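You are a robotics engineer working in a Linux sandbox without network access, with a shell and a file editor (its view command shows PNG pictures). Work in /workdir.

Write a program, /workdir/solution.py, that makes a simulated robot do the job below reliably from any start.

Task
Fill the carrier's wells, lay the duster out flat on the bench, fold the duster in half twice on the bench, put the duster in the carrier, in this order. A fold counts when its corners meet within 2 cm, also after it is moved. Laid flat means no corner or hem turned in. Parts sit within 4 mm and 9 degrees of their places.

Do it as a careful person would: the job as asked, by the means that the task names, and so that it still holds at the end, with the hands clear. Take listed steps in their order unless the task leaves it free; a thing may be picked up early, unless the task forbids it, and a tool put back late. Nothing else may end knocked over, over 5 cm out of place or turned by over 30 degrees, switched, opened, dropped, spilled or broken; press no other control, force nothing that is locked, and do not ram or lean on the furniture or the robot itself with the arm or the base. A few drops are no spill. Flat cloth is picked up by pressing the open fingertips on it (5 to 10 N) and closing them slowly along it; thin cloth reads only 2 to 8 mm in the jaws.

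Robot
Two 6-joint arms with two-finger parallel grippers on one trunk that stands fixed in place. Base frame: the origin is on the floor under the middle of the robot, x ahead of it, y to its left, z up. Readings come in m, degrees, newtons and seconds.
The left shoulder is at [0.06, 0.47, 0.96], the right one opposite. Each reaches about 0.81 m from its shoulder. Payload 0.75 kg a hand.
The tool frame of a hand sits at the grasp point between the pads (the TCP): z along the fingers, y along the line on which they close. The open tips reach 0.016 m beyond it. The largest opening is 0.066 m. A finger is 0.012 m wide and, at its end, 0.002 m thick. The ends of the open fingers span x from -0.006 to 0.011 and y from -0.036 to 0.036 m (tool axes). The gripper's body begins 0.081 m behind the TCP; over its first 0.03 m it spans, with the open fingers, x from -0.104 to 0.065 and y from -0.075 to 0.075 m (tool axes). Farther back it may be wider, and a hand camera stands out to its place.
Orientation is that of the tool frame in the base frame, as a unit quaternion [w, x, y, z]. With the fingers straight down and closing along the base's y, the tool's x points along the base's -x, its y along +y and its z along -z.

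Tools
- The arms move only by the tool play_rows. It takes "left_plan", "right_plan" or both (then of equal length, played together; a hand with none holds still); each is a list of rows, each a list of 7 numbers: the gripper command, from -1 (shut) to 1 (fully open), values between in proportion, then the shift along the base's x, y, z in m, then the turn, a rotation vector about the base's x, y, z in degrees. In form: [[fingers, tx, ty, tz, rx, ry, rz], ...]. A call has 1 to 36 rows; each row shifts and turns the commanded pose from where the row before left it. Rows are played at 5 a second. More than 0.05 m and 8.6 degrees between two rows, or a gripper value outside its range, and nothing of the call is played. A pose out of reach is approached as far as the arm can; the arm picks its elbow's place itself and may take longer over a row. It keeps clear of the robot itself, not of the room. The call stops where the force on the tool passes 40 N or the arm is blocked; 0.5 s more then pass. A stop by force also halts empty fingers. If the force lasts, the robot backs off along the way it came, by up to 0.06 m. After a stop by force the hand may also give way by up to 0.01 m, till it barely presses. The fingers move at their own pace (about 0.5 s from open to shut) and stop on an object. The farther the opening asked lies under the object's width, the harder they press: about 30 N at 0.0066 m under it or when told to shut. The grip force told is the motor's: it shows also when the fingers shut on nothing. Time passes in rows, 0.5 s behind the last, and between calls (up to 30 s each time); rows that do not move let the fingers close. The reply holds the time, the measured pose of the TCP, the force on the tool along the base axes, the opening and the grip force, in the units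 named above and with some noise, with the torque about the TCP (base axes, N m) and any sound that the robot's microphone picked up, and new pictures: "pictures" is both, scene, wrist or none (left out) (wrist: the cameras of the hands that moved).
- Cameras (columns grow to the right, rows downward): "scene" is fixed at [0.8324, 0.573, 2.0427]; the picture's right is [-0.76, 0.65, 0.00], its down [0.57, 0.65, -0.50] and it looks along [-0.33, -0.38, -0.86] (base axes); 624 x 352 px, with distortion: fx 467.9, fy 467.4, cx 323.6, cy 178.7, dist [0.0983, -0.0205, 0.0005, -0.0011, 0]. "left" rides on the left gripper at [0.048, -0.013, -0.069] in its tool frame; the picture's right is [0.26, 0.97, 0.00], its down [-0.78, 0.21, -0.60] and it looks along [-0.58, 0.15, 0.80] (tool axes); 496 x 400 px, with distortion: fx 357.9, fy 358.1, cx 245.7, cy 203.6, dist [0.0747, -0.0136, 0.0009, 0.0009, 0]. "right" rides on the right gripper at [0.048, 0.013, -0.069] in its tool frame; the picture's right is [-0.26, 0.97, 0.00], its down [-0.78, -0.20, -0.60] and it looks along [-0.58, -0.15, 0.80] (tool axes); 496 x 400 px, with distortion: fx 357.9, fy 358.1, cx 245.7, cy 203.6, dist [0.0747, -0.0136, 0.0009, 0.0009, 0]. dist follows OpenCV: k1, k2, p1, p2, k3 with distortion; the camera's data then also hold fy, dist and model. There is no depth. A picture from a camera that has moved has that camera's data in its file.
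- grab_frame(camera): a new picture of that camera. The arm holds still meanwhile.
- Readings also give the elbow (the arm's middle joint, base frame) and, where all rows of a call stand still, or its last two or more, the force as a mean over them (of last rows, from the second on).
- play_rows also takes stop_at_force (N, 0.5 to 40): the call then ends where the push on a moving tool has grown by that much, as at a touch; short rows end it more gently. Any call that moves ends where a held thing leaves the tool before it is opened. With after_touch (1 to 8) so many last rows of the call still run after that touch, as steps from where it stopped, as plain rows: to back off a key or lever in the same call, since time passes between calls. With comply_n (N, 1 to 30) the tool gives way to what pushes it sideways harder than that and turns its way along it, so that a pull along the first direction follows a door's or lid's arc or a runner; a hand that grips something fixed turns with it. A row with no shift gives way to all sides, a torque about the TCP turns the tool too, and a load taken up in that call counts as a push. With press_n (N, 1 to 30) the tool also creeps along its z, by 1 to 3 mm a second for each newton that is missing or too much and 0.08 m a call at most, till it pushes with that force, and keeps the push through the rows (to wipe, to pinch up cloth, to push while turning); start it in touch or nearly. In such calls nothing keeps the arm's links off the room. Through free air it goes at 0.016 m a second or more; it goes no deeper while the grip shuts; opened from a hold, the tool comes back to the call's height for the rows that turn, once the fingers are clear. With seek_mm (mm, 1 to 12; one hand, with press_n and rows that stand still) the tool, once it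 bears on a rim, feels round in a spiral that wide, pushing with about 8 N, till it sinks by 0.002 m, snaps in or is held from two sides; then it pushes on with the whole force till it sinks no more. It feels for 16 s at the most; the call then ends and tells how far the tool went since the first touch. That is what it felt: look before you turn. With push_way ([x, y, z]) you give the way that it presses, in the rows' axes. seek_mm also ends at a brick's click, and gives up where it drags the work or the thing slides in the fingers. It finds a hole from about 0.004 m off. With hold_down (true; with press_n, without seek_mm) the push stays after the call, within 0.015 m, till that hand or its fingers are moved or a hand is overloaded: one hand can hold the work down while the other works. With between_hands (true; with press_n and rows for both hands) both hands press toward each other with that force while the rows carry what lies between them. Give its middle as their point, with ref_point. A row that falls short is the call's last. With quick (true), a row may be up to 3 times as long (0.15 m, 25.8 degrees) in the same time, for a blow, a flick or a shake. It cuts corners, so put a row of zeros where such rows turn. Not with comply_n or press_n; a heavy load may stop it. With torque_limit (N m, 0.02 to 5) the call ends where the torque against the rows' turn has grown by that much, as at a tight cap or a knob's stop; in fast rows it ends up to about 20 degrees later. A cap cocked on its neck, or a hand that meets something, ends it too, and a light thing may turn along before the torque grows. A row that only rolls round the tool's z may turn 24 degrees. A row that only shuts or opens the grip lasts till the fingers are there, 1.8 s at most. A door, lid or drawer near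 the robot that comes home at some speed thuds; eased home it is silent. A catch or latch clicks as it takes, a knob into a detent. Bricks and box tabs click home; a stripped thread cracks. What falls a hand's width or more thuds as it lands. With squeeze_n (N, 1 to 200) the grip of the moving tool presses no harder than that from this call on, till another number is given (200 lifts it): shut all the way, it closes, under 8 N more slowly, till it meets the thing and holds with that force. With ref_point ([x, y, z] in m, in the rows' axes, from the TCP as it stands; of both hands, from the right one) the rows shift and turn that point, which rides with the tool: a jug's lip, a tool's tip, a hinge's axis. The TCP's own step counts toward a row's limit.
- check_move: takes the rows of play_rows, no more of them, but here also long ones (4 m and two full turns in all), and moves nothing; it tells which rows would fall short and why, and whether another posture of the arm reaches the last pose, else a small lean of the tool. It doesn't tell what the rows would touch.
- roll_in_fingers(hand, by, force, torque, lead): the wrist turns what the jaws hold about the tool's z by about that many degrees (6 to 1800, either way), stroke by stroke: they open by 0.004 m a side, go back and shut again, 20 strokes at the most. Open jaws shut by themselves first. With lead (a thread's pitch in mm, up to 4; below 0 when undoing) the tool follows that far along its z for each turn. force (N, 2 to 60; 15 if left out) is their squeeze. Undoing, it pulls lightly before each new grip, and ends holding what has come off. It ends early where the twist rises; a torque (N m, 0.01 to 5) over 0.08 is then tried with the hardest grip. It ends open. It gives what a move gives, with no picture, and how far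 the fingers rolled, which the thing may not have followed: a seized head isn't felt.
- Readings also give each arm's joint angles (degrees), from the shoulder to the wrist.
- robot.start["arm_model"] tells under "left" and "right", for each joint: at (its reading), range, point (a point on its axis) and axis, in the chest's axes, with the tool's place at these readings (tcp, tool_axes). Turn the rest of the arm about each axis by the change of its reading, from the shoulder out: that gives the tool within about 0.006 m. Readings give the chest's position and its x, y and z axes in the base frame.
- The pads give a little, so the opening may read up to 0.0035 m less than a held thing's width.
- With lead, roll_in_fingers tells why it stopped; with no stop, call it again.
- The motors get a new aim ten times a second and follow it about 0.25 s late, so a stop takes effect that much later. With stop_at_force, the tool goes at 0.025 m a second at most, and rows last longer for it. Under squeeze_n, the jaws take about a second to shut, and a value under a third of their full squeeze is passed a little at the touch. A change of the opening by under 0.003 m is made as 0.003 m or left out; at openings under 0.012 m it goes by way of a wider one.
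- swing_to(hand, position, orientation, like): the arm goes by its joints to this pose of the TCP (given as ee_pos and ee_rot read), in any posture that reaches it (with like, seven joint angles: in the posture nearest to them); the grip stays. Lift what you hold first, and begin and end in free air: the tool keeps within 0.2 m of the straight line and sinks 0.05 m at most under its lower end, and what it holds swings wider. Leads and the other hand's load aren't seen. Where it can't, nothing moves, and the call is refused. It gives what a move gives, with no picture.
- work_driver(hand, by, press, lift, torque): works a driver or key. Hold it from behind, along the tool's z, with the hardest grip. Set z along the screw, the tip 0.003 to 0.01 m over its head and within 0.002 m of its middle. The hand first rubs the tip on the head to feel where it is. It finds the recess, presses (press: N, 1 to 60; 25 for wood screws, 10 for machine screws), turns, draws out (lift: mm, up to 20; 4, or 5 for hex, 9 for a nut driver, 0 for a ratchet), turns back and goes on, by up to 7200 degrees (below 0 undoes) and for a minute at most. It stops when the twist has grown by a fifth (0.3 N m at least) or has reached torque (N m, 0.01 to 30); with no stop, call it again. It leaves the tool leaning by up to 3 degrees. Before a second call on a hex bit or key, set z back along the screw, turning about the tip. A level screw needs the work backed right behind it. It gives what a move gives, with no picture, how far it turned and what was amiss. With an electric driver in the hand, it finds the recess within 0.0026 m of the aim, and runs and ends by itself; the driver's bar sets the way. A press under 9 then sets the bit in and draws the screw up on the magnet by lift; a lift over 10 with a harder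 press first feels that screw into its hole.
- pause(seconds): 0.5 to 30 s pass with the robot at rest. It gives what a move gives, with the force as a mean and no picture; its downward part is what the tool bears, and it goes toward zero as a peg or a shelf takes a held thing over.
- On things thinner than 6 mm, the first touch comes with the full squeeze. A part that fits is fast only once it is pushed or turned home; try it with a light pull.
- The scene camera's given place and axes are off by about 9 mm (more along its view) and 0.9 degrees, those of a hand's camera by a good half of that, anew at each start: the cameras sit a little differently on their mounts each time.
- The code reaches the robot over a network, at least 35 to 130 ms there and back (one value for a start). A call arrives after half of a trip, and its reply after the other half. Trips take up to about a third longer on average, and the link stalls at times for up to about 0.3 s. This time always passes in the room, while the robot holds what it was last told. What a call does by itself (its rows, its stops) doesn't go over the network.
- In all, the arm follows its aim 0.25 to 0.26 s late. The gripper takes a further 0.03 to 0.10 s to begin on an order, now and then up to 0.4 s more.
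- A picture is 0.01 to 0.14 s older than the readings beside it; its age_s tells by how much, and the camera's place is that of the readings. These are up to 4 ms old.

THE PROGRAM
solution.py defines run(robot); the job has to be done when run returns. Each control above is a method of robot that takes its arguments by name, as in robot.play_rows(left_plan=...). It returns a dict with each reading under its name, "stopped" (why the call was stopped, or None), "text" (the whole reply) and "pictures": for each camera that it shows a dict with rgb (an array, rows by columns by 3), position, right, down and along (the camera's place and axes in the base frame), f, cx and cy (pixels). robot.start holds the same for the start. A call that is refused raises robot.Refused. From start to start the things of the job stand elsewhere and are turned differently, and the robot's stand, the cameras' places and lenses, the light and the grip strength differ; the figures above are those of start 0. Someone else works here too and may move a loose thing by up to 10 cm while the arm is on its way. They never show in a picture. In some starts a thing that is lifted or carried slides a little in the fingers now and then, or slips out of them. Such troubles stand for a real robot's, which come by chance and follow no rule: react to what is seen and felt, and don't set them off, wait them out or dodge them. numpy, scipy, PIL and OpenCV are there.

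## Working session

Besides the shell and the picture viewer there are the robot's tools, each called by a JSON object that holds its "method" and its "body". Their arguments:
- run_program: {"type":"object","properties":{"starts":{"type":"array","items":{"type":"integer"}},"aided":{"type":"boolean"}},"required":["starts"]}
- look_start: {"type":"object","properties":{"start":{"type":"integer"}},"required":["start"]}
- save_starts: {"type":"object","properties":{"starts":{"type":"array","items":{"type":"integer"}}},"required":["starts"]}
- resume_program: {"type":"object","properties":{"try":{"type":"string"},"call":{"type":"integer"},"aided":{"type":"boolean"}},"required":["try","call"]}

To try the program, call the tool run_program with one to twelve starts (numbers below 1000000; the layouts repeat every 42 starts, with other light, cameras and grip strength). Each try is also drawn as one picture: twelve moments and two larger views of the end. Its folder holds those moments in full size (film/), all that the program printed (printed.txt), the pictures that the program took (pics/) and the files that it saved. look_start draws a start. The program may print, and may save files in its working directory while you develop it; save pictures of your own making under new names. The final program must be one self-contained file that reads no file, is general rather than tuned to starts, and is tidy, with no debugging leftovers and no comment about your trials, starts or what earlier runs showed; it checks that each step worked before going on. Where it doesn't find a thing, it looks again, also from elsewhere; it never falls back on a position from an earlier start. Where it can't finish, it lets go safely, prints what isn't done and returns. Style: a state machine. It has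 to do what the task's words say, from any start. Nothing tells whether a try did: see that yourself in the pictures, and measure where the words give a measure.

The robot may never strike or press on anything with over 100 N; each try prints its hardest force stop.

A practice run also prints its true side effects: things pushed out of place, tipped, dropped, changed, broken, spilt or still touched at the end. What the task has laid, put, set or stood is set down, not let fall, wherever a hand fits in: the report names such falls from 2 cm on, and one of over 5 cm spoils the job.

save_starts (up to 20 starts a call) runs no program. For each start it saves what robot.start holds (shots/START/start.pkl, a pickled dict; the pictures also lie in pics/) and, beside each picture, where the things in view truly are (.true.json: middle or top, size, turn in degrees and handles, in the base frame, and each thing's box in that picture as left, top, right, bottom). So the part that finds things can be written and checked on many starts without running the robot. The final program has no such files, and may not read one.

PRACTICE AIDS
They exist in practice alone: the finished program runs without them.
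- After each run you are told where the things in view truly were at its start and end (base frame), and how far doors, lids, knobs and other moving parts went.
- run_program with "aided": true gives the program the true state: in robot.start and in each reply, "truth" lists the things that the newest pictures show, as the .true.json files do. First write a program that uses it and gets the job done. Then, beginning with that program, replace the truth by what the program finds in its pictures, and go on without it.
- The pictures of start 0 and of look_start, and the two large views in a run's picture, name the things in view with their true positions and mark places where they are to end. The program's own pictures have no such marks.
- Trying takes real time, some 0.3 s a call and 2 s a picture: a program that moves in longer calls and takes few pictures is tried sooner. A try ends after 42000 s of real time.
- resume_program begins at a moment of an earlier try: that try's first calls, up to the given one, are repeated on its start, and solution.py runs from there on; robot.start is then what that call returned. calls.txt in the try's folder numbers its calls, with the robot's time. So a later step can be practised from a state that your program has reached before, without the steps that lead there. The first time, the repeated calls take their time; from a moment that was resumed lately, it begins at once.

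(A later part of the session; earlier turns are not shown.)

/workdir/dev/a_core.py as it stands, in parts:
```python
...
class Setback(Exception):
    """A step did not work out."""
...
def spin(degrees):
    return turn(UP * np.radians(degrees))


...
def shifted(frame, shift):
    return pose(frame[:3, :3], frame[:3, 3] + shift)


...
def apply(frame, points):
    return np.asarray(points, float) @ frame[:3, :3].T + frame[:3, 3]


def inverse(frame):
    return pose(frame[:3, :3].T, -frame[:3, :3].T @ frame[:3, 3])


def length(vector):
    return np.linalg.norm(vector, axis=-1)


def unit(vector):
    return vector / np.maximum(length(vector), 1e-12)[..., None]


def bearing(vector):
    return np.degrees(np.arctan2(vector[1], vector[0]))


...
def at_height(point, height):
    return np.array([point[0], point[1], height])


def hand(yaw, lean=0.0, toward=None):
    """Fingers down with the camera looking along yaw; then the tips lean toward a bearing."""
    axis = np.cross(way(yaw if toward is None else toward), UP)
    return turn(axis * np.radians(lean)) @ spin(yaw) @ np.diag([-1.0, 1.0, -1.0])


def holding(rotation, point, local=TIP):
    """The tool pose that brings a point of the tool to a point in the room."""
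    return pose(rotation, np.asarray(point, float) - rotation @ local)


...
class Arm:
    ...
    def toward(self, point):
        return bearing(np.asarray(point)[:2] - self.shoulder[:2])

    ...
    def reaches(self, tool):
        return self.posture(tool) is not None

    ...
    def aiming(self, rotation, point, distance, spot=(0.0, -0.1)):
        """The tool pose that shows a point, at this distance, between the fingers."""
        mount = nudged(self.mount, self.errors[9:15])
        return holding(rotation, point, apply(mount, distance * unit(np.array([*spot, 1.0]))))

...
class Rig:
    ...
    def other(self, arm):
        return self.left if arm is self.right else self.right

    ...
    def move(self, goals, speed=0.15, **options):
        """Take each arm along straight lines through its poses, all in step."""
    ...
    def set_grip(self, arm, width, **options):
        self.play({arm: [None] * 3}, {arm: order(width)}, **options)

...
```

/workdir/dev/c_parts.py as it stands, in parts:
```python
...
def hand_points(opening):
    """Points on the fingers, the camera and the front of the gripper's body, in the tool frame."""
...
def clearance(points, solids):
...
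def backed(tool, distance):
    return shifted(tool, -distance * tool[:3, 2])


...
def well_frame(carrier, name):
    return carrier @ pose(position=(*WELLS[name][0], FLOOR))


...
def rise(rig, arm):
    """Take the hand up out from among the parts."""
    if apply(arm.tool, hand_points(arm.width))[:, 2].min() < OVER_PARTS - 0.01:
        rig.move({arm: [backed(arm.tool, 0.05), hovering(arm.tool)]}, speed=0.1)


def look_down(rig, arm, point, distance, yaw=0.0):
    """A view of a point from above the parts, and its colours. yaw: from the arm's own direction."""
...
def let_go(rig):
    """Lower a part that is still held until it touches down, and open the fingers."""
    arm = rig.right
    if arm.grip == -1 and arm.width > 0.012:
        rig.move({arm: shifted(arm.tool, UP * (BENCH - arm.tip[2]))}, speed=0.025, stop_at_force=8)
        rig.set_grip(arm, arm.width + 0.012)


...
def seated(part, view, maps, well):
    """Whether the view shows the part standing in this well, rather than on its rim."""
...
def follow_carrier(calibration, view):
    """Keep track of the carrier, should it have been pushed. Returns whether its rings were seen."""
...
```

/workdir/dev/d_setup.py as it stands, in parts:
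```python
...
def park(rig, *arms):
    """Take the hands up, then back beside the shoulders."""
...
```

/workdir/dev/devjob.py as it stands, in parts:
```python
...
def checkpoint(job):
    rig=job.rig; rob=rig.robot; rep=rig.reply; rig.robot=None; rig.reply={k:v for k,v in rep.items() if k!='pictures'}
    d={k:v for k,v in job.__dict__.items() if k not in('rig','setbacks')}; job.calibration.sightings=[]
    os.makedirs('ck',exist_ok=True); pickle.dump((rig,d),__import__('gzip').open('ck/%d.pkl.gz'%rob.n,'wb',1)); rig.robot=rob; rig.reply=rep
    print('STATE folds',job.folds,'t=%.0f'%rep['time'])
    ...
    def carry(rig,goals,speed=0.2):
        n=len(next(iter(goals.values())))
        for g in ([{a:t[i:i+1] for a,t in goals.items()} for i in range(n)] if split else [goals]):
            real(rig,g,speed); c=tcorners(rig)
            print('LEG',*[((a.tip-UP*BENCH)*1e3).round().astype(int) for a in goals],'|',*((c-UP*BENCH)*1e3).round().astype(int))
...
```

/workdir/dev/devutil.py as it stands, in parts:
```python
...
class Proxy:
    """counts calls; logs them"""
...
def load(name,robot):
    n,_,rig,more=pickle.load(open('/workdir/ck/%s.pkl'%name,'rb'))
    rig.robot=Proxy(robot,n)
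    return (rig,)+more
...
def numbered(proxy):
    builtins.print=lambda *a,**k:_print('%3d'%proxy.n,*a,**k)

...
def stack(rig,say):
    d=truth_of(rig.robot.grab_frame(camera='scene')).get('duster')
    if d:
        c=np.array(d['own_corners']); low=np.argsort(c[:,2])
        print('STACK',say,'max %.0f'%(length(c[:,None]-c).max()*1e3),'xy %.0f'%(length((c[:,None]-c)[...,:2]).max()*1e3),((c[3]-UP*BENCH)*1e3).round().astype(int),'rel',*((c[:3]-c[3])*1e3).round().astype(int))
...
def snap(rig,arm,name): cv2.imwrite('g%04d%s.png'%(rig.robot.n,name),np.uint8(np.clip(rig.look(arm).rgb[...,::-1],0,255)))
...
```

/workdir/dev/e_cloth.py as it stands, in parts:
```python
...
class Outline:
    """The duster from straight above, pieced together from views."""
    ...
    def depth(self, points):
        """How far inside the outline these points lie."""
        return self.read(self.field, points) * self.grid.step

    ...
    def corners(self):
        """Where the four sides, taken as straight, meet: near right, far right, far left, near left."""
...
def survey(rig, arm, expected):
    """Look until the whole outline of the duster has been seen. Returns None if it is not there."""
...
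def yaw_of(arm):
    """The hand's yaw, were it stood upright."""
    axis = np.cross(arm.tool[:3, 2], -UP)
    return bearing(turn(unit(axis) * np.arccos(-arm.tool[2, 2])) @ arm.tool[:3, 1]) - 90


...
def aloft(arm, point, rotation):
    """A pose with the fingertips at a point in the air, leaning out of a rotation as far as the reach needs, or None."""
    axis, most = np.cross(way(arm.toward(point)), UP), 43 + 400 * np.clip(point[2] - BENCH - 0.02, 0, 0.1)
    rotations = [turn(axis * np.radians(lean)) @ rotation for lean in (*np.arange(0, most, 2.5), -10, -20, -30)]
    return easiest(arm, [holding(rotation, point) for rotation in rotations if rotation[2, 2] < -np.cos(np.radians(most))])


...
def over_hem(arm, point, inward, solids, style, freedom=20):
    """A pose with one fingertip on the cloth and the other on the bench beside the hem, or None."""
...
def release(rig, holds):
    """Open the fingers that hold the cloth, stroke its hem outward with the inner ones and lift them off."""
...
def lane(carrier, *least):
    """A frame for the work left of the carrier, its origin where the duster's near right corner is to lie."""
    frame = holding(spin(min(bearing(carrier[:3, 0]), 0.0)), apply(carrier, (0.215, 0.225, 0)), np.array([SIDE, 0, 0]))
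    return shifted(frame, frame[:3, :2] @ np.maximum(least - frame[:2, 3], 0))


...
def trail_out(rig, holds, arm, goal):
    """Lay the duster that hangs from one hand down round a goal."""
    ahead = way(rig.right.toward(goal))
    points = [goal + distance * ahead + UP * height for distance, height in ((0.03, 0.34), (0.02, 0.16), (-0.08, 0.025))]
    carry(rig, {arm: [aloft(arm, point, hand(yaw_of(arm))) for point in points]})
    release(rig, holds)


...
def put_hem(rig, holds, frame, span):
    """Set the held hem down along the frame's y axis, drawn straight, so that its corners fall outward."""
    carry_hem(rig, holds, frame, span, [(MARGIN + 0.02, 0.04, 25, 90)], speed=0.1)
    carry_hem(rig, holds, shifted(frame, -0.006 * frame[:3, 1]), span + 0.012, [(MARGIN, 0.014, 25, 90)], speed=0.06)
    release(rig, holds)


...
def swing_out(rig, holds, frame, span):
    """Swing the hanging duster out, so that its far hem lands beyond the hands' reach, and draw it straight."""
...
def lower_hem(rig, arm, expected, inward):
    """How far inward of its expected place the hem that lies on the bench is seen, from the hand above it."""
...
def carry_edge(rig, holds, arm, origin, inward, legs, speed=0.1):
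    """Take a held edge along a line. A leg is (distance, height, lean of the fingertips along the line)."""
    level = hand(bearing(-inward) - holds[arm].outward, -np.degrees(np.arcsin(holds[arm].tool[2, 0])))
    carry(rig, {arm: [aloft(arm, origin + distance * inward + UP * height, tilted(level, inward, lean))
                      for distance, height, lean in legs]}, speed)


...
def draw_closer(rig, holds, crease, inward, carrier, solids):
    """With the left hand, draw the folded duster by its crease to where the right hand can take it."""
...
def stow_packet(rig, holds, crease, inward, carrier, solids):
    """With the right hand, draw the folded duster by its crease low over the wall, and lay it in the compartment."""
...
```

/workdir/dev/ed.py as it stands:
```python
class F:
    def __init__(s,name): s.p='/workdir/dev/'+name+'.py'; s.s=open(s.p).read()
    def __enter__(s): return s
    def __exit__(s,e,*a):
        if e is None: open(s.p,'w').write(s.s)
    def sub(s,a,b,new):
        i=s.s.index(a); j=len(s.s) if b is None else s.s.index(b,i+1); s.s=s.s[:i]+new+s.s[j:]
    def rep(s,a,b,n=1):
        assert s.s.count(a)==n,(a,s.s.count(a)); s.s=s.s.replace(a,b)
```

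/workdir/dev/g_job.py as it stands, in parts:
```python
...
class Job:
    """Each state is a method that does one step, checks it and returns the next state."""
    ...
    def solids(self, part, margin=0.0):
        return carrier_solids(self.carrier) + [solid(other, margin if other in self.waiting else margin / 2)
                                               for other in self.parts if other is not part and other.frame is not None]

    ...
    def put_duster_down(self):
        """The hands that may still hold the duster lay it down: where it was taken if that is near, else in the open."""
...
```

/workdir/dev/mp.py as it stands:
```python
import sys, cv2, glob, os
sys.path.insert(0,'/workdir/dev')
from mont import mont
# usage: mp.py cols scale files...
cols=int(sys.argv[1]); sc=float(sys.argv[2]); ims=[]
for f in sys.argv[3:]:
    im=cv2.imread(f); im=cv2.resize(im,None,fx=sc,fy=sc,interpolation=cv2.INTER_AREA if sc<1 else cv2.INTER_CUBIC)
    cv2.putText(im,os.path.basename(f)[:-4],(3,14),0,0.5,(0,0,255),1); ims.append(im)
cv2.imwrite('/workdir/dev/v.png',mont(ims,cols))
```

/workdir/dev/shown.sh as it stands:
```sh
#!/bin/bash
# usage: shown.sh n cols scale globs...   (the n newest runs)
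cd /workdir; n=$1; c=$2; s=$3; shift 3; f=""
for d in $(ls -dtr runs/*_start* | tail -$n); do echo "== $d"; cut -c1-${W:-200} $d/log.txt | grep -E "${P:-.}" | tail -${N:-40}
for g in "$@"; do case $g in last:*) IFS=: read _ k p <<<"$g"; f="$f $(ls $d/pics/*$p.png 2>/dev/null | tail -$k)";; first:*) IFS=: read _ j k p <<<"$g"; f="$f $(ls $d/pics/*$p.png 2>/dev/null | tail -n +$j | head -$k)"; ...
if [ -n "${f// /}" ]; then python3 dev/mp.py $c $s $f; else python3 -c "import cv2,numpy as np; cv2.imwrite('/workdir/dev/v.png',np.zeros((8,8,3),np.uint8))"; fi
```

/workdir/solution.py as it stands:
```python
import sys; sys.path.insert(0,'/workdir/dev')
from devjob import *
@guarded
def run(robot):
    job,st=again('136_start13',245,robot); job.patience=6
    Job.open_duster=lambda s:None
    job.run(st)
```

View /workdir/dev/v.png

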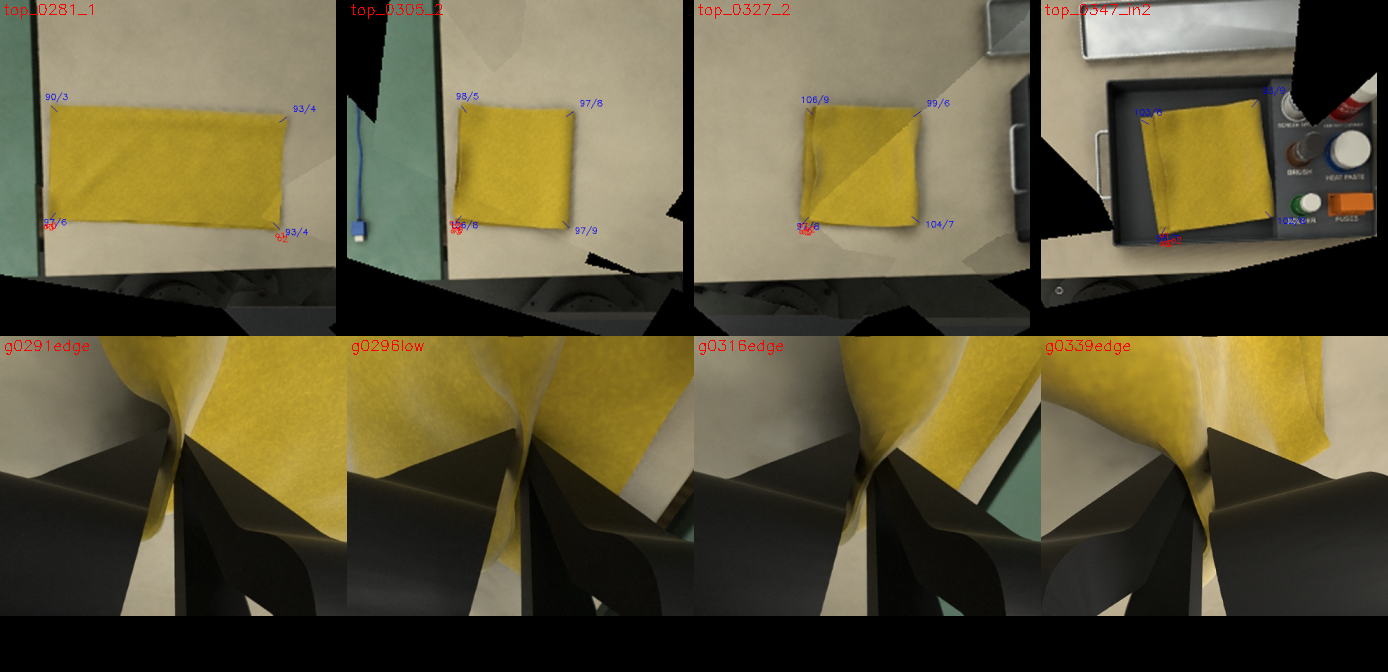

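```bash
cd /workdir/dev; sed -n 176,198p c_parts.py; sed -n 269,300p c_parts.py; cat sol_parts.py; sed -n 486,497p a_core.py; sed -n 19,31p d_setup.py
```

```text
def rise(rig, arm):
    """Take the hand up out from among the parts."""
    if apply(arm.tool, hand_points(arm.width))[:, 2].min() < OVER_PARTS - 0.01:
        rig.move({arm: [backed(arm.tool, 0.05), hovering(arm.tool)]}, speed=0.1)


def look_down(rig, arm, point, distance, yaw=0.0):
    """A view of a point from above the parts, and its colours. yaw: from the arm's own direction."""
    rise(rig, arm)
    tool = viewpoint(arm, point, distance, yaw, 12, floor=OVER_PARTS + 0.02, spot=(0.0, -0.18))
    rig.move({arm: tool}, speed=0.2, grips={arm: 1})
    view = rig.look(arm)
    return view, colour_maps(view)


def let_go(rig):
    """Lower a part that is still held until it touches down, and open the fingers."""
    arm = rig.right
    if arm.grip == -1 and arm.width > 0.012:
        rig.move({arm: shifted(arm.tool, UP * (BENCH - arm.tip[2]))}, speed=0.025, stop_at_force=8)
        rig.set_grip(arm, arm.width + 0.012)


def seated(part, view, maps, well):
    """Whether the view shows the part standing in this well, rather than on its rim."""
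    scores = []
    for shown, frame in ((part.sunk(), well), (part, shifted(well, UP * (DECK - FLOOR)))):
        frame, share = shown.fit(view, maps, frame, np.diag([0.02, 0.02, 0.03, 0.002, 0.002, 0.001]))
        scores.append(share * shown.likeness(view, maps, frame, apart=0)[0])
        if length((apply(frame, UP * part.height) - well[:3, 3])[:2]) > 0.008:
            scores[-1] = 0.0
    print('   seated', np.round(scores, 2))  # DEV
    return scores[0] > max(0.3, scores[1] - 0.05)


def follow_carrier(calibration, view):
    """Keep track of the carrier, should it have been pushed. Returns whether its rings were seen."""
    carrier = calibration.carrier
    middle = apply(carrier, WELLS_MIDDLE)
    camera, _, agreeing = fit_rings(view, carrier, (0.005, 0.003, 0.0015), (0.015, 0.005))
    if agreeing < 60:
        seeming, _ = search_carrier(view, middle - 0.2, middle + 0.2, bearing(carrier[:3, 0]) + np.arange(-32, 33, 4))
        camera, _, agreeing = fit_rings(view, seeming, trust=(0.03, 0.01))
        if agreeing < 70:
            print('   rings lost', agreeing)  # DEV
            return False
    seeming = view.pose @ inverse(camera)
    found = view.on_level(view.pixels(apply(seeming, WELLS_MIDDLE)), BENCH + DECK)[0]
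    print('   rings', agreeing, (found - middle) * 1e3, '%.1f' % (bearing(seeming[:3, 0]) - bearing(carrier[:3, 0])))  # DEV
    if length(found - middle) > 0.0025 or abs(wrap(bearing(seeming[:3, 0]) - bearing(carrier[:3, 0]))) > 2:
        carrier = holding(spin(bearing(seeming[:3, 0])), found, WELLS_MIDDLE)
        calibration.place = np.array([*carrier[:2, 3], np.radians(bearing(carrier[:3, 0]))])
    return True
import sys; sys.path.insert(0,'/workdir/dev')
from devutil import *
from g_job import *
def run(robot):
    quiet(); S=os.getcwd().split('start')[-1]; job=Job(Proxy(robot)); numbered(job.rig.robot); job.run(job.get_ready); park(job.rig,job.rig.right); job.setbacks.clear(); save('filled_'+S,job.rig,job.calibration)
    def route(self, first, goal):
        """Poses along the way to a goal: a straight line if the joints can follow it, else by the joints."""
        last = self.posture(goal)
        line, joints = between(self.tool_at(first), goal, 12), [first]
        for tool in line:
            joints.append(self.joints_for(tool, joints[-1]))
        straight = (all(map(self.allows, joints[2:])) and max(map(self.stretch, line)) < 0.985
                    and abs(np.diff(joints, axis=0)).max() < 0.5)
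        if last is None or straight and abs(joints[-1] - last).max() < 0.01:
            return np.array(joints)
        return np.linspace(first, last, 13)

def viewpoint(arm, point, distance, yaw=0.0, lean=0.0, sway=0.0, floor=BENCH + 0.15, spot=(0.0, -0.1)):
    """A pose within reach that shows the point, as near as may be to the one asked for."""
    toward = arm.toward(point)
    for more in range(0, 70, 4):
        for sign in (1, -1):
            for farther in (0.0, 0.04, 0.08, 0.12, 0.18):
                rotation = turn(way(toward) * np.radians(sway)) @ hand(toward + yaw, lean + sign * more, toward)
                tool = arm.aiming(rotation, point, distance + farther, spot)
                if tool[2, 3] > floor and rotation[2, 2] < -0.6 and arm.reaches(tool):
                    return tool
    raise Setback("no pose shows that place")
```

```bash
cd /workdir/dev; cat > /tmp/e.py <<'E'
from ed import F
with F('e_cloth') as f:
    f.sub('def survey(','    for sway','''def survey(rig, expected):
    """Look until the whole outline of the duster has been seen. Returns None if it is not there."""
    arm, outline, aim = rig.left if expected[1] > -0.08 else rig.right, Outline(expected, 0.55), expected
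    park(rig, rig.other(arm))
''')
    f.rep('''    park(rig, rig.right)
    outline = None if expected is None else survey(rig, rig.left, expected)
    if outline is None:
        park(rig, rig.left)''','''    outline = None if expected is None else survey(rig, expected)
    if outline is None:
        park(rig, *rig.arms)''')
    f.rep('survey(rig, rig.left, spot)','survey(rig, spot)')
    f.rep('carry(rig, {arm: [backed(arm.tool, 0.08)] for arm in holds})','carry(rig, {arm: [raised(arm, 0.07)] for arm in holds})',2)
    f.sub('def clear_of_bench','def hand_solid','''def raised(arm, height):
    tool = aloft(arm, arm.tip + UP * height, arm.tool[:3, :3])
    return backed(arm.tool, height) if tool is None else tool


def clear_of_bench(arm, height=0.12):
    if arm.tip[2] > BENCH + height:
        return arm.tool
    tool = aloft(arm, at_height(arm.tip, BENCH + height), hand(yaw_of(arm)))
    return backed(arm.tool, height) if tool is None else tool


''')
    f.rep('''    return tool[0, 3] > 0.245 and clearance''','''    nearest = min(tool[0, 3], backed(tool, 0.12)[0, 3])
    return nearest > 0.245 and clearance''')
    f.rep('''        if right is not None and left is not None:
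            put_hem(rig, holds, holding(spin(bearing(left - right) - 90), (left + right) / 2, np.array([0, SIDE / 2, 0])), span)''','''        if right is not None and left is not None:
            middle = np.array([0.002, SIDE / 2 - 0.004, 0])
            put_hem(rig, holds, holding(spin(bearing(left - right) - 90), (left + right) / 2, middle), span)''')
    f.rep('''    left = left - lower_hem(rig, arm, left, -along) * along
    carry_edge(rig, holds, arm, left, along, [(-0.039,''','''    left = left - lower_hem(rig, arm, left, -along) * along + 0.005 * np.cross(UP, along)
    carry_edge(rig, holds, arm, left, along, [(-0.036,''')
    f.rep("    stack(rig, 'low'); snap(rig, arm, 'low')  # DEV\n","")
    f.rep('(SIDE / 4 + 0.004) * behind','0.072 * behind')
    f.rep('[(0.258, 0.062, 15), (0.198, 0.055, 20), (0.158, 0.03, 20), (0.118, 0.018, 15)]','[(0.242, 0.062, 15), (0.182, 0.055, 20), (0.142, 0.03, 20), (0.102, 0.018, 15)]')
with F('d_setup') as f:
    f.rep('''        goals[arm] = [lifted, rest]
    rig.move(goals, speed=0.2)''','''        if length(gap(arm.tool, rest)[3:]) > 0.02:
            goals[arm] = [lifted, rest]
    if goals:
        rig.move(goals, speed=0.2)''')
with F('g_job') as f:
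    f.sub('    def run(self','    def get_ready','''    def run(self, state):
        visits = collections.Counter()
        while state is not None:
            visits[state] += 1
            try:
                state = state()
            except (Setback, self.rig.robot.Refused) as setback:
                print(f"{state.__name__}: {setback}")
                self.setbacks[state] += 1
                self.stuck = self.stuck or self.setbacks[state] > 7
                state = {self.recover: self.open_hands, self.open_hands: None, self.finish: None}.get(state, self.recover)
            if state == self.resume and (self.stuck or max(visits.values()) > self.patience):
                state = self.finish
        self.report()

    def resume(self):
        """With empty hands: on to the first step that is not done."""
        if not self.calibrated:
            return self.get_ready
        if self.waiting:
            return self.take_part if self.parts_seen else self.find_parts
        return self.inspect_duster

    def recover(self):
        """After a setback: set down what is held."""
        self.parts_seen = False
        if self.holds:
            self.put_duster_down()
        else:
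            let_go(self.rig)
        return self.open_hands

    def open_hands(self):
        rig = self.rig
        for arm in rig.arms:
            if arm.width < GAPE - 0.01:
                rig.set_grip(arm, GAPE)
            if self.waiting:
                rise(rig, arm)
            else:
                rig.move({arm: clear_of_bench(arm)}, speed=0.1)
        self.holds.clear()
        return self.resume

    def finish(self):
        park(self.rig, *self.rig.arms)

    def report(self):
        undone = [f"the {part.name} is not in its well" for part in self.waiting]
        if self.folds != 2:
            undone.append("the duster is not laid flat and folded twice" if self.folds is None else "the duster is not folded twice")
        if not self.stowed:
            undone.append("the duster is not in the carrier")
        print("Not done: " + "; ".join(undone) + "." if undone else "Done.")

''')
    f.rep('''        self.setbacks = collections.Counter()
''','''        self.setbacks = collections.Counter()
        self.calibrated = self.parts_seen = self.stowed = self.stuck = False
''')
    f.rep('patience = 24 ','patience = 70 ')
    f.rep('''            park(rig, arm)
        return self.find_parts''','''            park(rig, arm)
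        self.calibrated = True
        return self.resume''')
    f.rep('''part.frame is None)
        return self.take_part''','''part.frame is None)
        self.parts_seen = True
        return self.take_part''')
    f.rep('< 0.005 else self.take_part','< 0.005 else self.resume')
    f.rep('return self.take_part if self.waiting else self.inspect_duster','return self.resume')
    f.sub('    def put_duster_down','    def inspect_duster','''    def put_duster_down(self):
        """The hands that may still hold the duster lay it down: where it was taken if that is near, else in the open."""
        rig, holds = self.rig, self.holds
        for arm in rig.arms:
            if arm not in holds:
                park(rig, arm)
        if all(arm.tip[2] < BENCH + 0.15 for arm in holds):
            tools = {arm: hold.tool if length(gap(arm.tool, hold.tool)[3:]) < 0.12 else arm.tool for arm, hold in holds.items()}
            rig.move({arm: shifted(tool, UP * (0.012 - clearance(apply(tool, hand_points(GAPE)), self.solids(None))))
                      for arm, tool in tools.items()}, speed=0.1)
            release(rig, holds)
        elif len(holds) == 1:
            trail_out(rig, holds, next(iter(holds)), apply(self.carrier, HAND_OVER + (0.04, 0.08, 0)))
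        else:
            swing_out(rig, holds, lane(self.carrier, 0.275, -0.01), min(length(rig.left.tip - rig.right.tip), 0.3))

''')
    f.rep('''        checkpoint(self)  # DEV
''','''        self.stowed = abs(apply(inverse(self.carrier), self.outline.rim) - COMPARTMENT)[:, :2].max() < 0.115
        closeups(self, folds); checkpoint(self)  # DEV
        if self.stowed and self.folds == 2:
            return self.check_wells
''')
    a,b=f.s.split('    def open_duster'); f.s=a+'    def open_duster'+b.replace('return self.inspect_duster','return self.resume')
    f.sub("        stack(rig, 'packet')",None,'''        if over_hem(rig.right, crease, inward, solids, CREASE) is None:
            self.expected = draw_closer(rig, self.holds, crease, inward, self.carrier, solids) + SIDE / 4 * inward
        else:
            park(rig, rig.left)
            stow_packet(rig, self.holds, crease, inward, self.carrier, solids)
            self.expected = apply(self.carrier, COMPARTMENT)
        return self.resume

    def check_wells(self):
        """At the end: see that every part still stands in its well."""
        arm, spot, missed = self.rig.right, apply(self.carrier, WELLS_MIDDLE), self.parts
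        for yaw in (0, 30, -30):
            view, maps = look_down(self.rig, arm, spot, 0.28, yaw - 0.7 * arm.toward(spot))
            follow_carrier(self.calibration, view)
            missed = [part for part in missed if not seated(part, view, maps, well_frame(self.carrier, part.name))]
            if not missed:
                return self.finish
        self.waiting = missed
        raise Setback(f"the {missed[0].name} is no longer seen in its well")


def run(robot):
    job = Job(robot)
    job.run(job.resume)
''')
with F('e_cloth') as f:
    f.rep('(0.05, 0.03, 5)])\n','(0.05, 0.03, 5)])\n    return goal\n')
with F('devjob') as f:
    f.rep('held=None,goals=None)','held=None,goals=None,calibrated=True,parts_seen=False,stowed=False,stuck=False)')
    f.s+='''
def closeups(job,folds):
    o=job.outline; rig=job.rig
    if not 0.024<o.area<0.036 or o.depth(o.corners()).min()<-0.02: return
    q=o.corners(); arm=rig.left if o.middle[1]>-0.08 else rig.right; p=q[3]+0.03*unit(q[1]-q[3]); stack(rig,'seen')
    T=[t for t in (arm.aiming(hand(yaw,lean),p,0.19,(0.0,-0.25)) for yaw in (-40,-20,0) for lean in (-10,0,10)) if arm.reaches(t) and t[0,3]>0.24]
    if T: rig.move({arm:T[0]},speed=0.25); snap(rig,arm,'c')
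builtins.closeups=closeups
'''
E
PYTHONPATH=. python3 /tmp/e.py; cat > sol_whole.py <<'E'
import sys; sys.path.insert(0,'/workdir/dev')
from devjob import *
@guarded
def run(robot):
    job=Job(Proxy(robot)); numbered(job.rig.robot); job.patience=19
    job.run(job.resume)
E
cp sol_whole.py ../solution.py; python3 -c "import devjob"
```

```text
(no output)
```

{"method": "run_program", "body": {"starts": [21,3], "aided": true}}

```text
start 21: the program ran to its end; ended at 1077 s after 597 calls; force stops 0; side effects: none; picture: runs/139_start21/film.png
truly, at the start (base frame, m): screen spray middle [0.56, -0.301, 0.796], turned -95.0 degrees; contact cleaner middle [0.571, -0.172, 0.791], turned -95.0 degrees; dusting brush middle [0.582, -0.047, 0.784], turned -95.0 degrees; heat paste middle [0.554, -0.366, 0.767], turned -95.0 degrees; solder dispenser middle [0.565, -0.237, 0.775], turned -95.0 degrees; fuse pack middle [0.576, -0.107, 0.77], turned -95.0 degrees; duster middle [0.501, 0.265, 0.761], its own corners [[0.476, 0.273, 0.741], [0.418, 0.207, 0.761], [0.625, 0.231, 0.741], [0.544, 0.368, 0.742]], 24% lying open; carrier top [0.38, -0.115, 0.744], turned -93.0 degrees; folded blue t-shirt middle [0.426, -0.588, 0.769], turned -92.0 degrees; folded blue t-shirt middle [0.432, -0.595, 0.749], turned -95.0 degrees
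truly, at the end (base frame, m): screen spray middle [0.437, -0.275, 0.796], turned -57.0 degrees; contact cleaner middle [0.436, -0.339, 0.791], turned -108.0 degrees; dusting brush middle [0.369, -0.274, 0.784], turned -146.0 degrees; heat paste middle [0.368, -0.337, 0.767], turned -97.0 degrees; solder dispenser middle [0.298, -0.274, 0.775], turned -75.0 degrees; fuse pack middle [0.297, -0.335, 0.77], turned -91.0 degrees; duster middle [0.428, 0.119, 0.754], its own corners [[0.433, 0.139, 0.741], [0.392, 0.144, 0.741], [0.401, 0.108, 0.741], [0.463, 0.161, 0.751]], 19% lying open; bench top [0.568, -0.111, 0.74], turned -93.0 degrees; carrier top [0.368, -0.13, 0.744], turned -91.0 degrees; folded blue t-shirt middle [0.426, -0.588, 0.769], turned -92.0 degrees; blue plug middle [0.347, 0.689, 0.746], turned -93.0 degrees; white plug middle [0.347, 0.744, 0.746], turned -93.0 degrees; blue lead middle [0.477, 0.68, 0.743]; white lead middle [0.481, 0.734, 0.743]; yellow plug middle [0.359, 0.798, 0.746], turned -93.0 degrees; house-call carrier middle [0.367, -0.195, 0.757], turned -91.0 degrees

start 3: the program ran to its end; ended at 885 s after 531 calls; force stops 0; side effects: none; picture: runs/139_start3/film.png
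truly, at the start (base frame, m): screen spray middle [0.518, -0.439, 0.796], turned -95.0 degrees; contact cleaner middle [0.529, -0.309, 0.791], turned -95.0 degrees; dusting brush middle [0.539, -0.185, 0.784], turned -95.0 degrees; heat paste middle [0.512, -0.504, 0.767], turned -95.0 degrees; solder dispenser middle [0.523, -0.374, 0.775], turned -95.0 degrees; fuse pack middle [0.534, -0.245, 0.77], turned -95.0 degrees; duster middle [0.478, 0.112, 0.761], its own corners [[0.453, 0.121, 0.741], [0.393, 0.057, 0.761], [0.601, 0.076, 0.741], [0.523, 0.215, 0.742]], 24% lying open; bench top [0.535, -0.265, 0.74], turned -95.0 degrees; carrier top [0.347, -0.264, 0.744], turned -95.0 degrees; long steel tray middle [0.526, -0.344, 0.746], turned -95.0 degrees; house-call carrier middle [0.342, -0.329, 0.757], turned -95.0 degrees
truly, at the end (base frame, m): screen spray middle [0.403, -0.421, 0.796], turned -38.0 degrees; contact cleaner middle [0.401, -0.484, 0.791], turned -111.0 degrees; dusting brush middle [0.334, -0.419, 0.784], turned -116.0 degrees; heat paste middle [0.333, -0.482, 0.767], turned 148.0 degrees; solder dispenser middle [0.264, -0.418, 0.775], turned -88.0 degrees; fuse pack middle [0.262, -0.48, 0.77], turned -92.0 degrees; duster middle [0.438, 0.113, 0.742], its own corners [[0.582, -0.047, 0.741], [0.596, 0.28, 0.746], [0.264, 0.265, 0.749], [0.276, 0.002, 0.741]], 90% lying open; bench top [0.535, -0.265, 0.74], turned -95.0 degrees; carrier top [0.335, -0.274, 0.744], turned -92.0 degrees; blue plug middle [0.334, 0.54, 0.746], turned -95.0 degrees; house-call carrier middle [0.333, -0.339, 0.757], turned -92.0 degrees; folded blue t-shirt middle [0.382, -0.738, 0.769], turned -94.0 degrees; folded blue t-shirt middle [0.388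, -0.746, 0.749], turned -96.0 degrees; long steel tray middle [0.526, -0.344, 0.746], turned -95.0 degrees
```

```bash
cd /workdir; P='STACK|STATE|STOP|#|TRUE|: [a-z]|one|GOAL' W=150 N=40 dev/shown.sh 2 6 0.5 'top_*.png' 'g*c.png'
```

```text
== runs/139_start3
203    TRUE open 0.3 top 0.798 pairs(01 12 23 30 02 13) [ 92. 184. 206. 180. 212. 242.] z [ 1. 18. 11.  2.]
203 STATE folds None t=316
203    CHOICE 6.8: 129 95 pull None
219    TRUE open 0.26 top 0.803 pairs(01 12 23 30 02 13) [ 90. 184.  80. 201. 234. 180.] z [ 1. 17.  7. 20.]
219 STATE folds None t=344
219    CHOICE 8.0: 66 110 pull None
235    TRUE open 0.25 top 0.792 pairs(01 12 23 30 02 13) [ 90. 174. 102. 143. 231. 116.] z [ 1. 21.  8. 23.]
235 STATE folds None t=372
235    CHOICE 7.6: 62 94 pull None
235    CHOICE 9.8: 116 94 pull None
282    TRUE open 0.97 top 0.75 pairs(01 12 23 30 02 13) [329. 320. 328. 337. 466. 462.] z [1. 1. 4. 1.]
282 STATE folds 0 t=450
318    TRUE open 0.51 top 0.756 pairs(01 12 23 30 02 13) [  4. 324.   6. 332. 326. 330.] z [4. 7. 7. 8.]
318 STATE folds 1 t=515
331 fold_second: the duster's lower hem is not seen
341    TRUE open 0.33 top 0.791 pairs(01 12 23 30 02 13) [  5.  50. 125. 167.  54. 164.] z [ 4.  7. 32.  6.]
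341 STATE folds None t=548
341    CHOICE 3.3: 93 98 pull None
382    TRUE open 0.3 top 0.783 pairs(01 12 23 30 02 13) [ 87. 124. 232. 162.  89. 234.] z [3. 1. 4. 1.]
382 STATE folds None t=615
382    CHOICE 7.5: 102 110 pull None
398    TRUE open 0.29 top 0.782 pairs(01 12 23 30 02 13) [ 79.  99. 234. 167.  82. 237.] z [1. 6. 1. 1.]
398 STATE folds None t=643
398    CHOICE 2.3: 92 79 pull None
409 open_duster: a place on the duster is out of reach
421    TRUE open 0.29 top 0.784 pairs(01 12 23 30 02 13) [ 76.  84. 234. 166.  83. 238.] z [4. 1. 1. 1.]
421 STATE folds None t=687
421    CHOICE 3.8: 83 75 pull None
432 open_duster: a place on the duster is out of reach
444    TRUE open 0.29 top 0.783 pairs(01 12 23 30 02 13) [ 78.  74. 233. 164.  83. 241.] z [4. 1. 1. 1.]
444 STATE folds None t=732
462    TRUE open 0.29 top 0.78 pairs(01 12 23 30 02 13) [ 82. 129. 238. 168.  86. 223.] z [4. 3. 2. 1.]
462 STATE folds None t=761
462    CHOICE 3.1: 107 85 pull None
462    CHOICE 3.1: 93 85 pull None
498    TRUE open 0.77 top 0.76 pairs(01 12 23 30 02 13) [145. 329. 277. 319. 314. 434.] z [1. 3. 4. 2.]
498 STATE folds None t=826
498    CHOICE 2.7: 91 98 pull None
528    #528 ["left hand out of reach, approached as far as the arm can: row 1 (row 1: the arm can't take that pose from this posture; short by 0.0 m a
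531 Not done: the duster is not laid flat and folded twice; the duster is not in the carrier.
== runs/139_start21
314 STATE folds None t=588
314    CHOICE 1.2: 89 94 pull None
331    STOP row 2 (left hand): the held thing left the tool; the commanded pose is now the 
366    TRUE open 1.0 top 0.753 pairs(01 12 23 30 02 13) [322. 329. 330. 333. 471. 459.] z [ 3.  1.  1. 11.]
366 STATE folds 0 t=677
402    TRUE open 0.51 top 0.757 pairs(01 12 23 30 02 13) [313.  18. 333.  19. 325. 321.] z [9. 5. 5. 1.]
402 STATE folds 1 t=739
415 fold_second: the duster's lower hem is not seen
425    TRUE open 0.26 top 0.769 pairs(01 12 23 30 02 13) [26. 26. 56. 18. 51. 32.] z [ 7. 10. 20.  1.]
426 STACK seen max 56 xy 53 [349 383   1] rel [-16  -6   6] [ -7 -30   9] [  0 -53  19]
428 STATE folds None t=776
442    TRUE open 0.27 top 0.768 pairs(01 12 23 30 02 13) [36. 23. 59. 17. 56. 42.] z [ 4. 23. 20.  1.]
443 STACK seen max 59 xy 56 [426 281   1] rel [-16   5   3] [-26 -24  22] [-32 -46  19]
445 STATE folds None t=800
445    CHOICE 1.5: 102 89 pull None
445    CHOICE 3.2: 102 113 pull None
457    #457 ['left hand out of reach, approached as far as the arm can: row 14 (row 14: the arm would meet the other arm; short by 0.018 m and 0.0 deg
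458    #458 ['left hand out of reach, approached as far as the arm can: row 1 (row 1: the arm would meet the other arm; short by 0.014 m and 1.0 degre
459    #459 ['left hand out of reach, approached as far as the arm can: row 1 (row 1: the arm would meet the other arm; short by 0.011 m and 0.0 degre
459 open_duster: the hand did not get to the duster
469    TRUE open 0.27 top 0.77 pairs(01 12 23 30 02 13) [28. 20. 52. 17. 47. 35.] z [ 5. 16. 13.  1.]
470 STACK seen max 52 xy 51 [420 261   1] rel [-16   4   4] [-24 -21  15] [-33 -39  12]
472 STATE folds None t=852
472    CHOICE 4.2: 92 95 pull None
472    CHOICE 6.1: 113 113 pull None
475 open_duster: a place on the duster is out of reach
482    TRUE open 0.27 top 0.77 pairs(01 12 23 30 02 13) [28. 20. 52. 17. 47. 35.] z [ 5. 16. 13.  1.]
483 STACK seen max 52 xy 51 [420 261   1] rel [-16   4   4] [-24 -21  15] [-33 -39  12]
485 STATE folds None t=874
485    CHOICE 5.8: 110 108 pull None
516    STOP row 6 (left hand): the arm was blocked (arm near the other arm); the commanded 
522    TRUE open 0.3 top 0.783 pairs(01 12 23 30 02 13) [162.  29.  64. 124. 162.  51.] z [ 4. 34. 23. 10.]
522 STATE folds None t=933
538    TRUE open 0.25 top 0.782 pairs(01 12 23 30 02 13) [152.  29.  63. 112. 145.  52.] z [ 1. 31. 18. 14.]
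538 STATE folds None t=974
538    CHOICE 5.7: 128 95 pull None
562    STOP row 1 (left hand): the held thing left the tool; the commanded pose is now the 
584    TRUE open 0.2 top 0.786 pairs(01 12 23 30 02 13) [42. 37. 78. 38. 41. 74.] z [ 1.  1.  1. 11.]
584 STATE folds None t=1051
597 Not done: the duster is not laid flat and folded twice; the duster is not in the carrier.
```

View /workdir/dev/v.png

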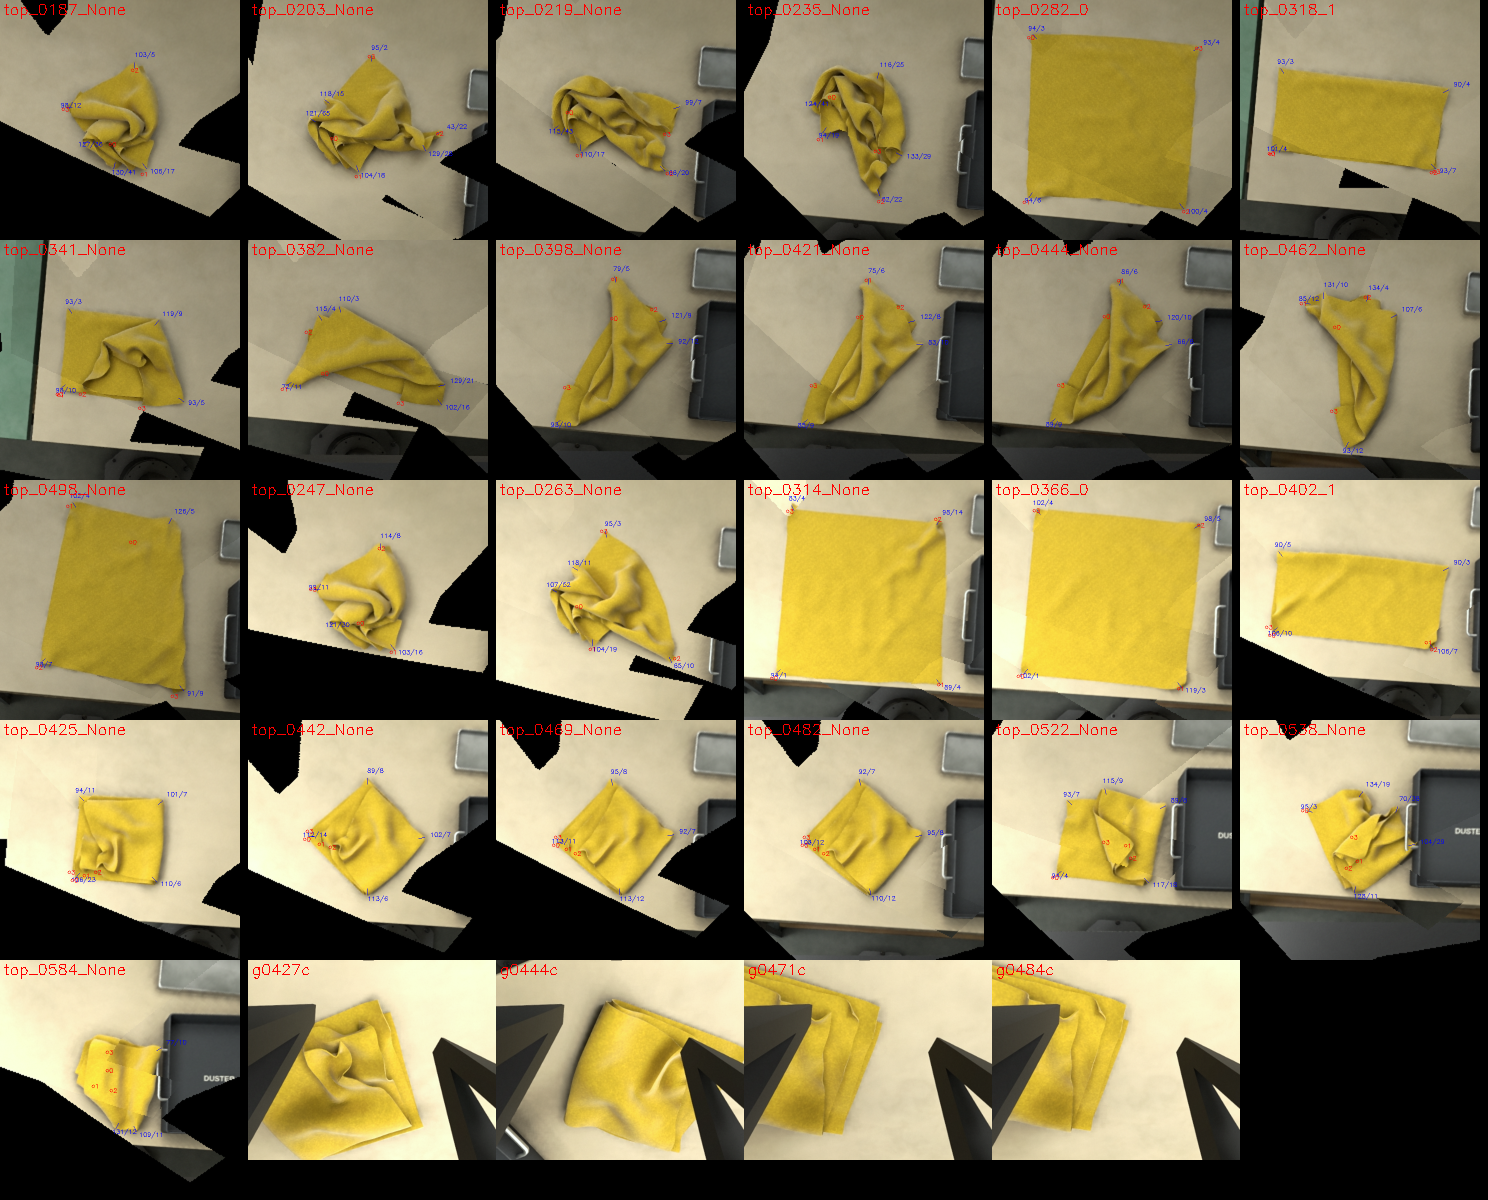

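```bash
cd /workdir; cat > dev/moved.py <<'E'
import sys,glob,pickle; sys.path.insert(0,'/workdir/dev')
from devjob import *
for d in sys.argv[1:]:
    last={}
    for f in sorted(glob.glob('/workdir/runs/%s/views/*.pkl'%d),key=lambda f:int(f.split('/')[-1][:-6])):
        t=pickle.load(open(f,'rb')).truth
        for n in ('carrier','long steel tray'):
            if n in t:
                p=np.array(t[n].get('top',t[n].get('centre',t[n].get('middle'))))[:2]
                if n in last and length(p-last[n][0])>0.002: print(d,n,last[n][1],'->',f.split('/')[-1],((p-last[n][0])*1e3).round())
                last[n]=p,f.split('/')[-1]
E
python3 dev/moved.py 139_start3 139_start21; grep -E ": [a-z]|STOP" runs/139_start21/log.txt | head -5; sed -n '/^263 STATE/,/^366 STATE/p' runs/139_start21/log.txt | grep -v "carried [l]" | cut -c1-130 | head -50
```

```text
139_start3 carrier 409_l.pkl -> 419_l.pkl [-4. -2.]
139_start3 carrier 432_l.pkl -> 442_l.pkl [-9. -9.]
139_start21 carrier 166_r.pkl -> 174_r.pkl [-3.  1.]
139_start21 carrier 234_r.pkl -> 243_r.pkl [-4. -3.]
139_start21 carrier 338_l.pkl -> 358_l.pkl [ -4. -13.]
 78    STOP row 4 (right hand): the force on the tool changed by as much as was asked; the 
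170    STOP row 4 (right hand): the force on the tool changed by as much as was asked; the 
173    STOP row 8 (right hand): it sank and bears again, or is held from two sides; the com
178    #178 ['right hand out of reach, approached as far as the arm can: row 1 (row 1: joint 6 at its end (1 is at the shoulder); short by 0.007 m and 0.0 degrees)']
179    #179 ['right hand out of reach, approached as far as the arm can: row 2 (row 2: joint 6 at its end (1 is at the shoulder); short by 0.006 m and 1.0 degrees)']
263 STATE folds None t=505
263    CHOICE 5.2: 65 95 pull None
263    CHOICE 5.9: 95 118 pull 95
263    CHOICE 6.6: 118 95 pull 118
272    PINCH r t=521 tip [0.386 0.081 0.764] lean 25 str 0.92 F [ 0.9  2.1 -4.7] w 2.9  
280    STOP row 2 (left hand): the held thing left the tool; the commanded pose is now the 
281    PINCH l t=533 tip [0.602 0.192 0.759] lean 15 str 0.92 F [ 3.88 -1.88 -0.09] w 0.0  slipped
293    PINCH l t=551 tip [0.618 0.192 0.76 ] lean 30 str 0.90 F [ 7.3 -1.9 -3.2] w 1.6  
294    carried r t=552 tip [0.387 0.078 0.821] lean 24 str 0.93 F [ 0.8  0.2 -3.2] w 2.9 miss [ 2.  2. 14.] 
295    carried r t=556 tip [0.346 0.077 1.125] lean 41 str 0.95 F [-0.1  0.6 -1.2] w 2.6 miss [ 0. -8. -5.] 
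296    SPAN 0.257 gain 0.012 pull 0.4
297    SPAN 0.267 gain 0.010 pull 1.5
298    SPAN 0.275 gain 0.008 pull 2.1
299    carried r t=560 tip [0.196 0.082 1.038] lean 23 str 0.92 F [-2.1 -2.2 -2.3] w 2.6 miss [ 3. -2.  2.] 
300    carried r t=563 tip [0.445 0.061 0.911] lean 32 str 0.92 F [-4.4 -3.7 -0.6] w 2.6 miss [2. 2. 3.] 
301    carried r t=564 tip [0.474 0.062 0.898] lean 35 str 0.92 F [-3.8 -3.2  0.7] w 2.6 miss [ 2. -1.  2.] 
301    release at 0.270 0.035
302    carried r t=566 tip [0.544 0.056 0.776] lean 45 str 0.92 F [-0.8  1.6  1.6] w 2.6 miss [ 3.  0. -1.] 
314    SHAPE area 0.1080 sides [325. 319. 337. 332.] corners [ -2. -13.  -3.  -5.] strays [-7. -2. -2. -4.] [5. 8. 3. 4.] at [0.24
314    TRUE open 0.97 top 0.758 pairs(01 12 23 30 02 13) [334. 331. 297. 336. 457. 460.] z [ 1.  1.  1. 11.]
314 STATE folds None t=588
314    CHOICE 1.2: 89 94 pull None
314    CHOICE 3.2: 94 89 pull 94
314    CHOICE 4.4: 83 94 pull 83
323    PINCH r t=607 tip [0.271 0.067 0.759] lean 3 str 0.93 F [ 1.2  5.8 -2.7] w 2.6  
331    STOP row 2 (left hand): the held thing left the tool; the commanded pose is now the 
332    PINCH l t=619 tip [0.273 0.354 0.766] lean 3 str 0.40 F [ 0.88 -0.13  0.6 ] w 0.0  slipped
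344    PINCH l t=638 tip [0.273 0.347 0.767] lean 3 str 0.40 F [ 0.3 -0.8 -2.6] w 1.9  
345    carried r t=639 tip [0.268 0.06  0.815] lean 4 str 0.92 F [ 1.8  5.  -2.7] w 2.6 miss [ 2.  6. 15.] 
346    carried r t=641 tip [0.351 0.078 1.121] lean 46 str 0.93 F [ 1.4  2.3 -1.2] w 2.6 miss [-4. -8. -1.] 
346    reach 0.310
347    carried r t=642 tip [0.312 0.071 1.105] lean 40 str 0.92 F [ 1.2  3.1 -0.7] w 2.6 miss [5. 1. 0.] 
349    carried r t=647 tip [0.497 0.06  0.877] lean 38 str 0.92 F [-4.1 -6.1  0.9] w 2.6 miss [-0.  0.  3.] 
350    carried r t=648 tip [0.364 0.066 0.828] lean 18 str 0.91 F [-1.6 -4.7  0.3] w 2.6 miss [ 2.  2. -3.] 
351    carried r t=650 tip [0.307 0.069 0.779] lean 25 str 0.84 F [ 3.1  7.2 -3. ] w 2.6 miss [-2.  3.  0.] 
352    carried r t=651 tip [0.284 0.067 0.755] lean 25 str 0.81 F [0.3 0.6 2.4] w 2.6 miss [ 0.  1. -1.] 
366    SHAPE area 0.1115 sides [335. 339. 333. 327.] corners [-8. -7. -4. -4.] strays [-4. -2. -2. -2.] [4. 3. 3. 3.] at [0.2589 0
366    TRUE open 1.0 top 0.753 pairs(01 12 23 30 02 13) [322. 329. 330. 333. 471. 459.] z [ 3.  1.  1. 11.]
366 STATE folds 0 t=677
```

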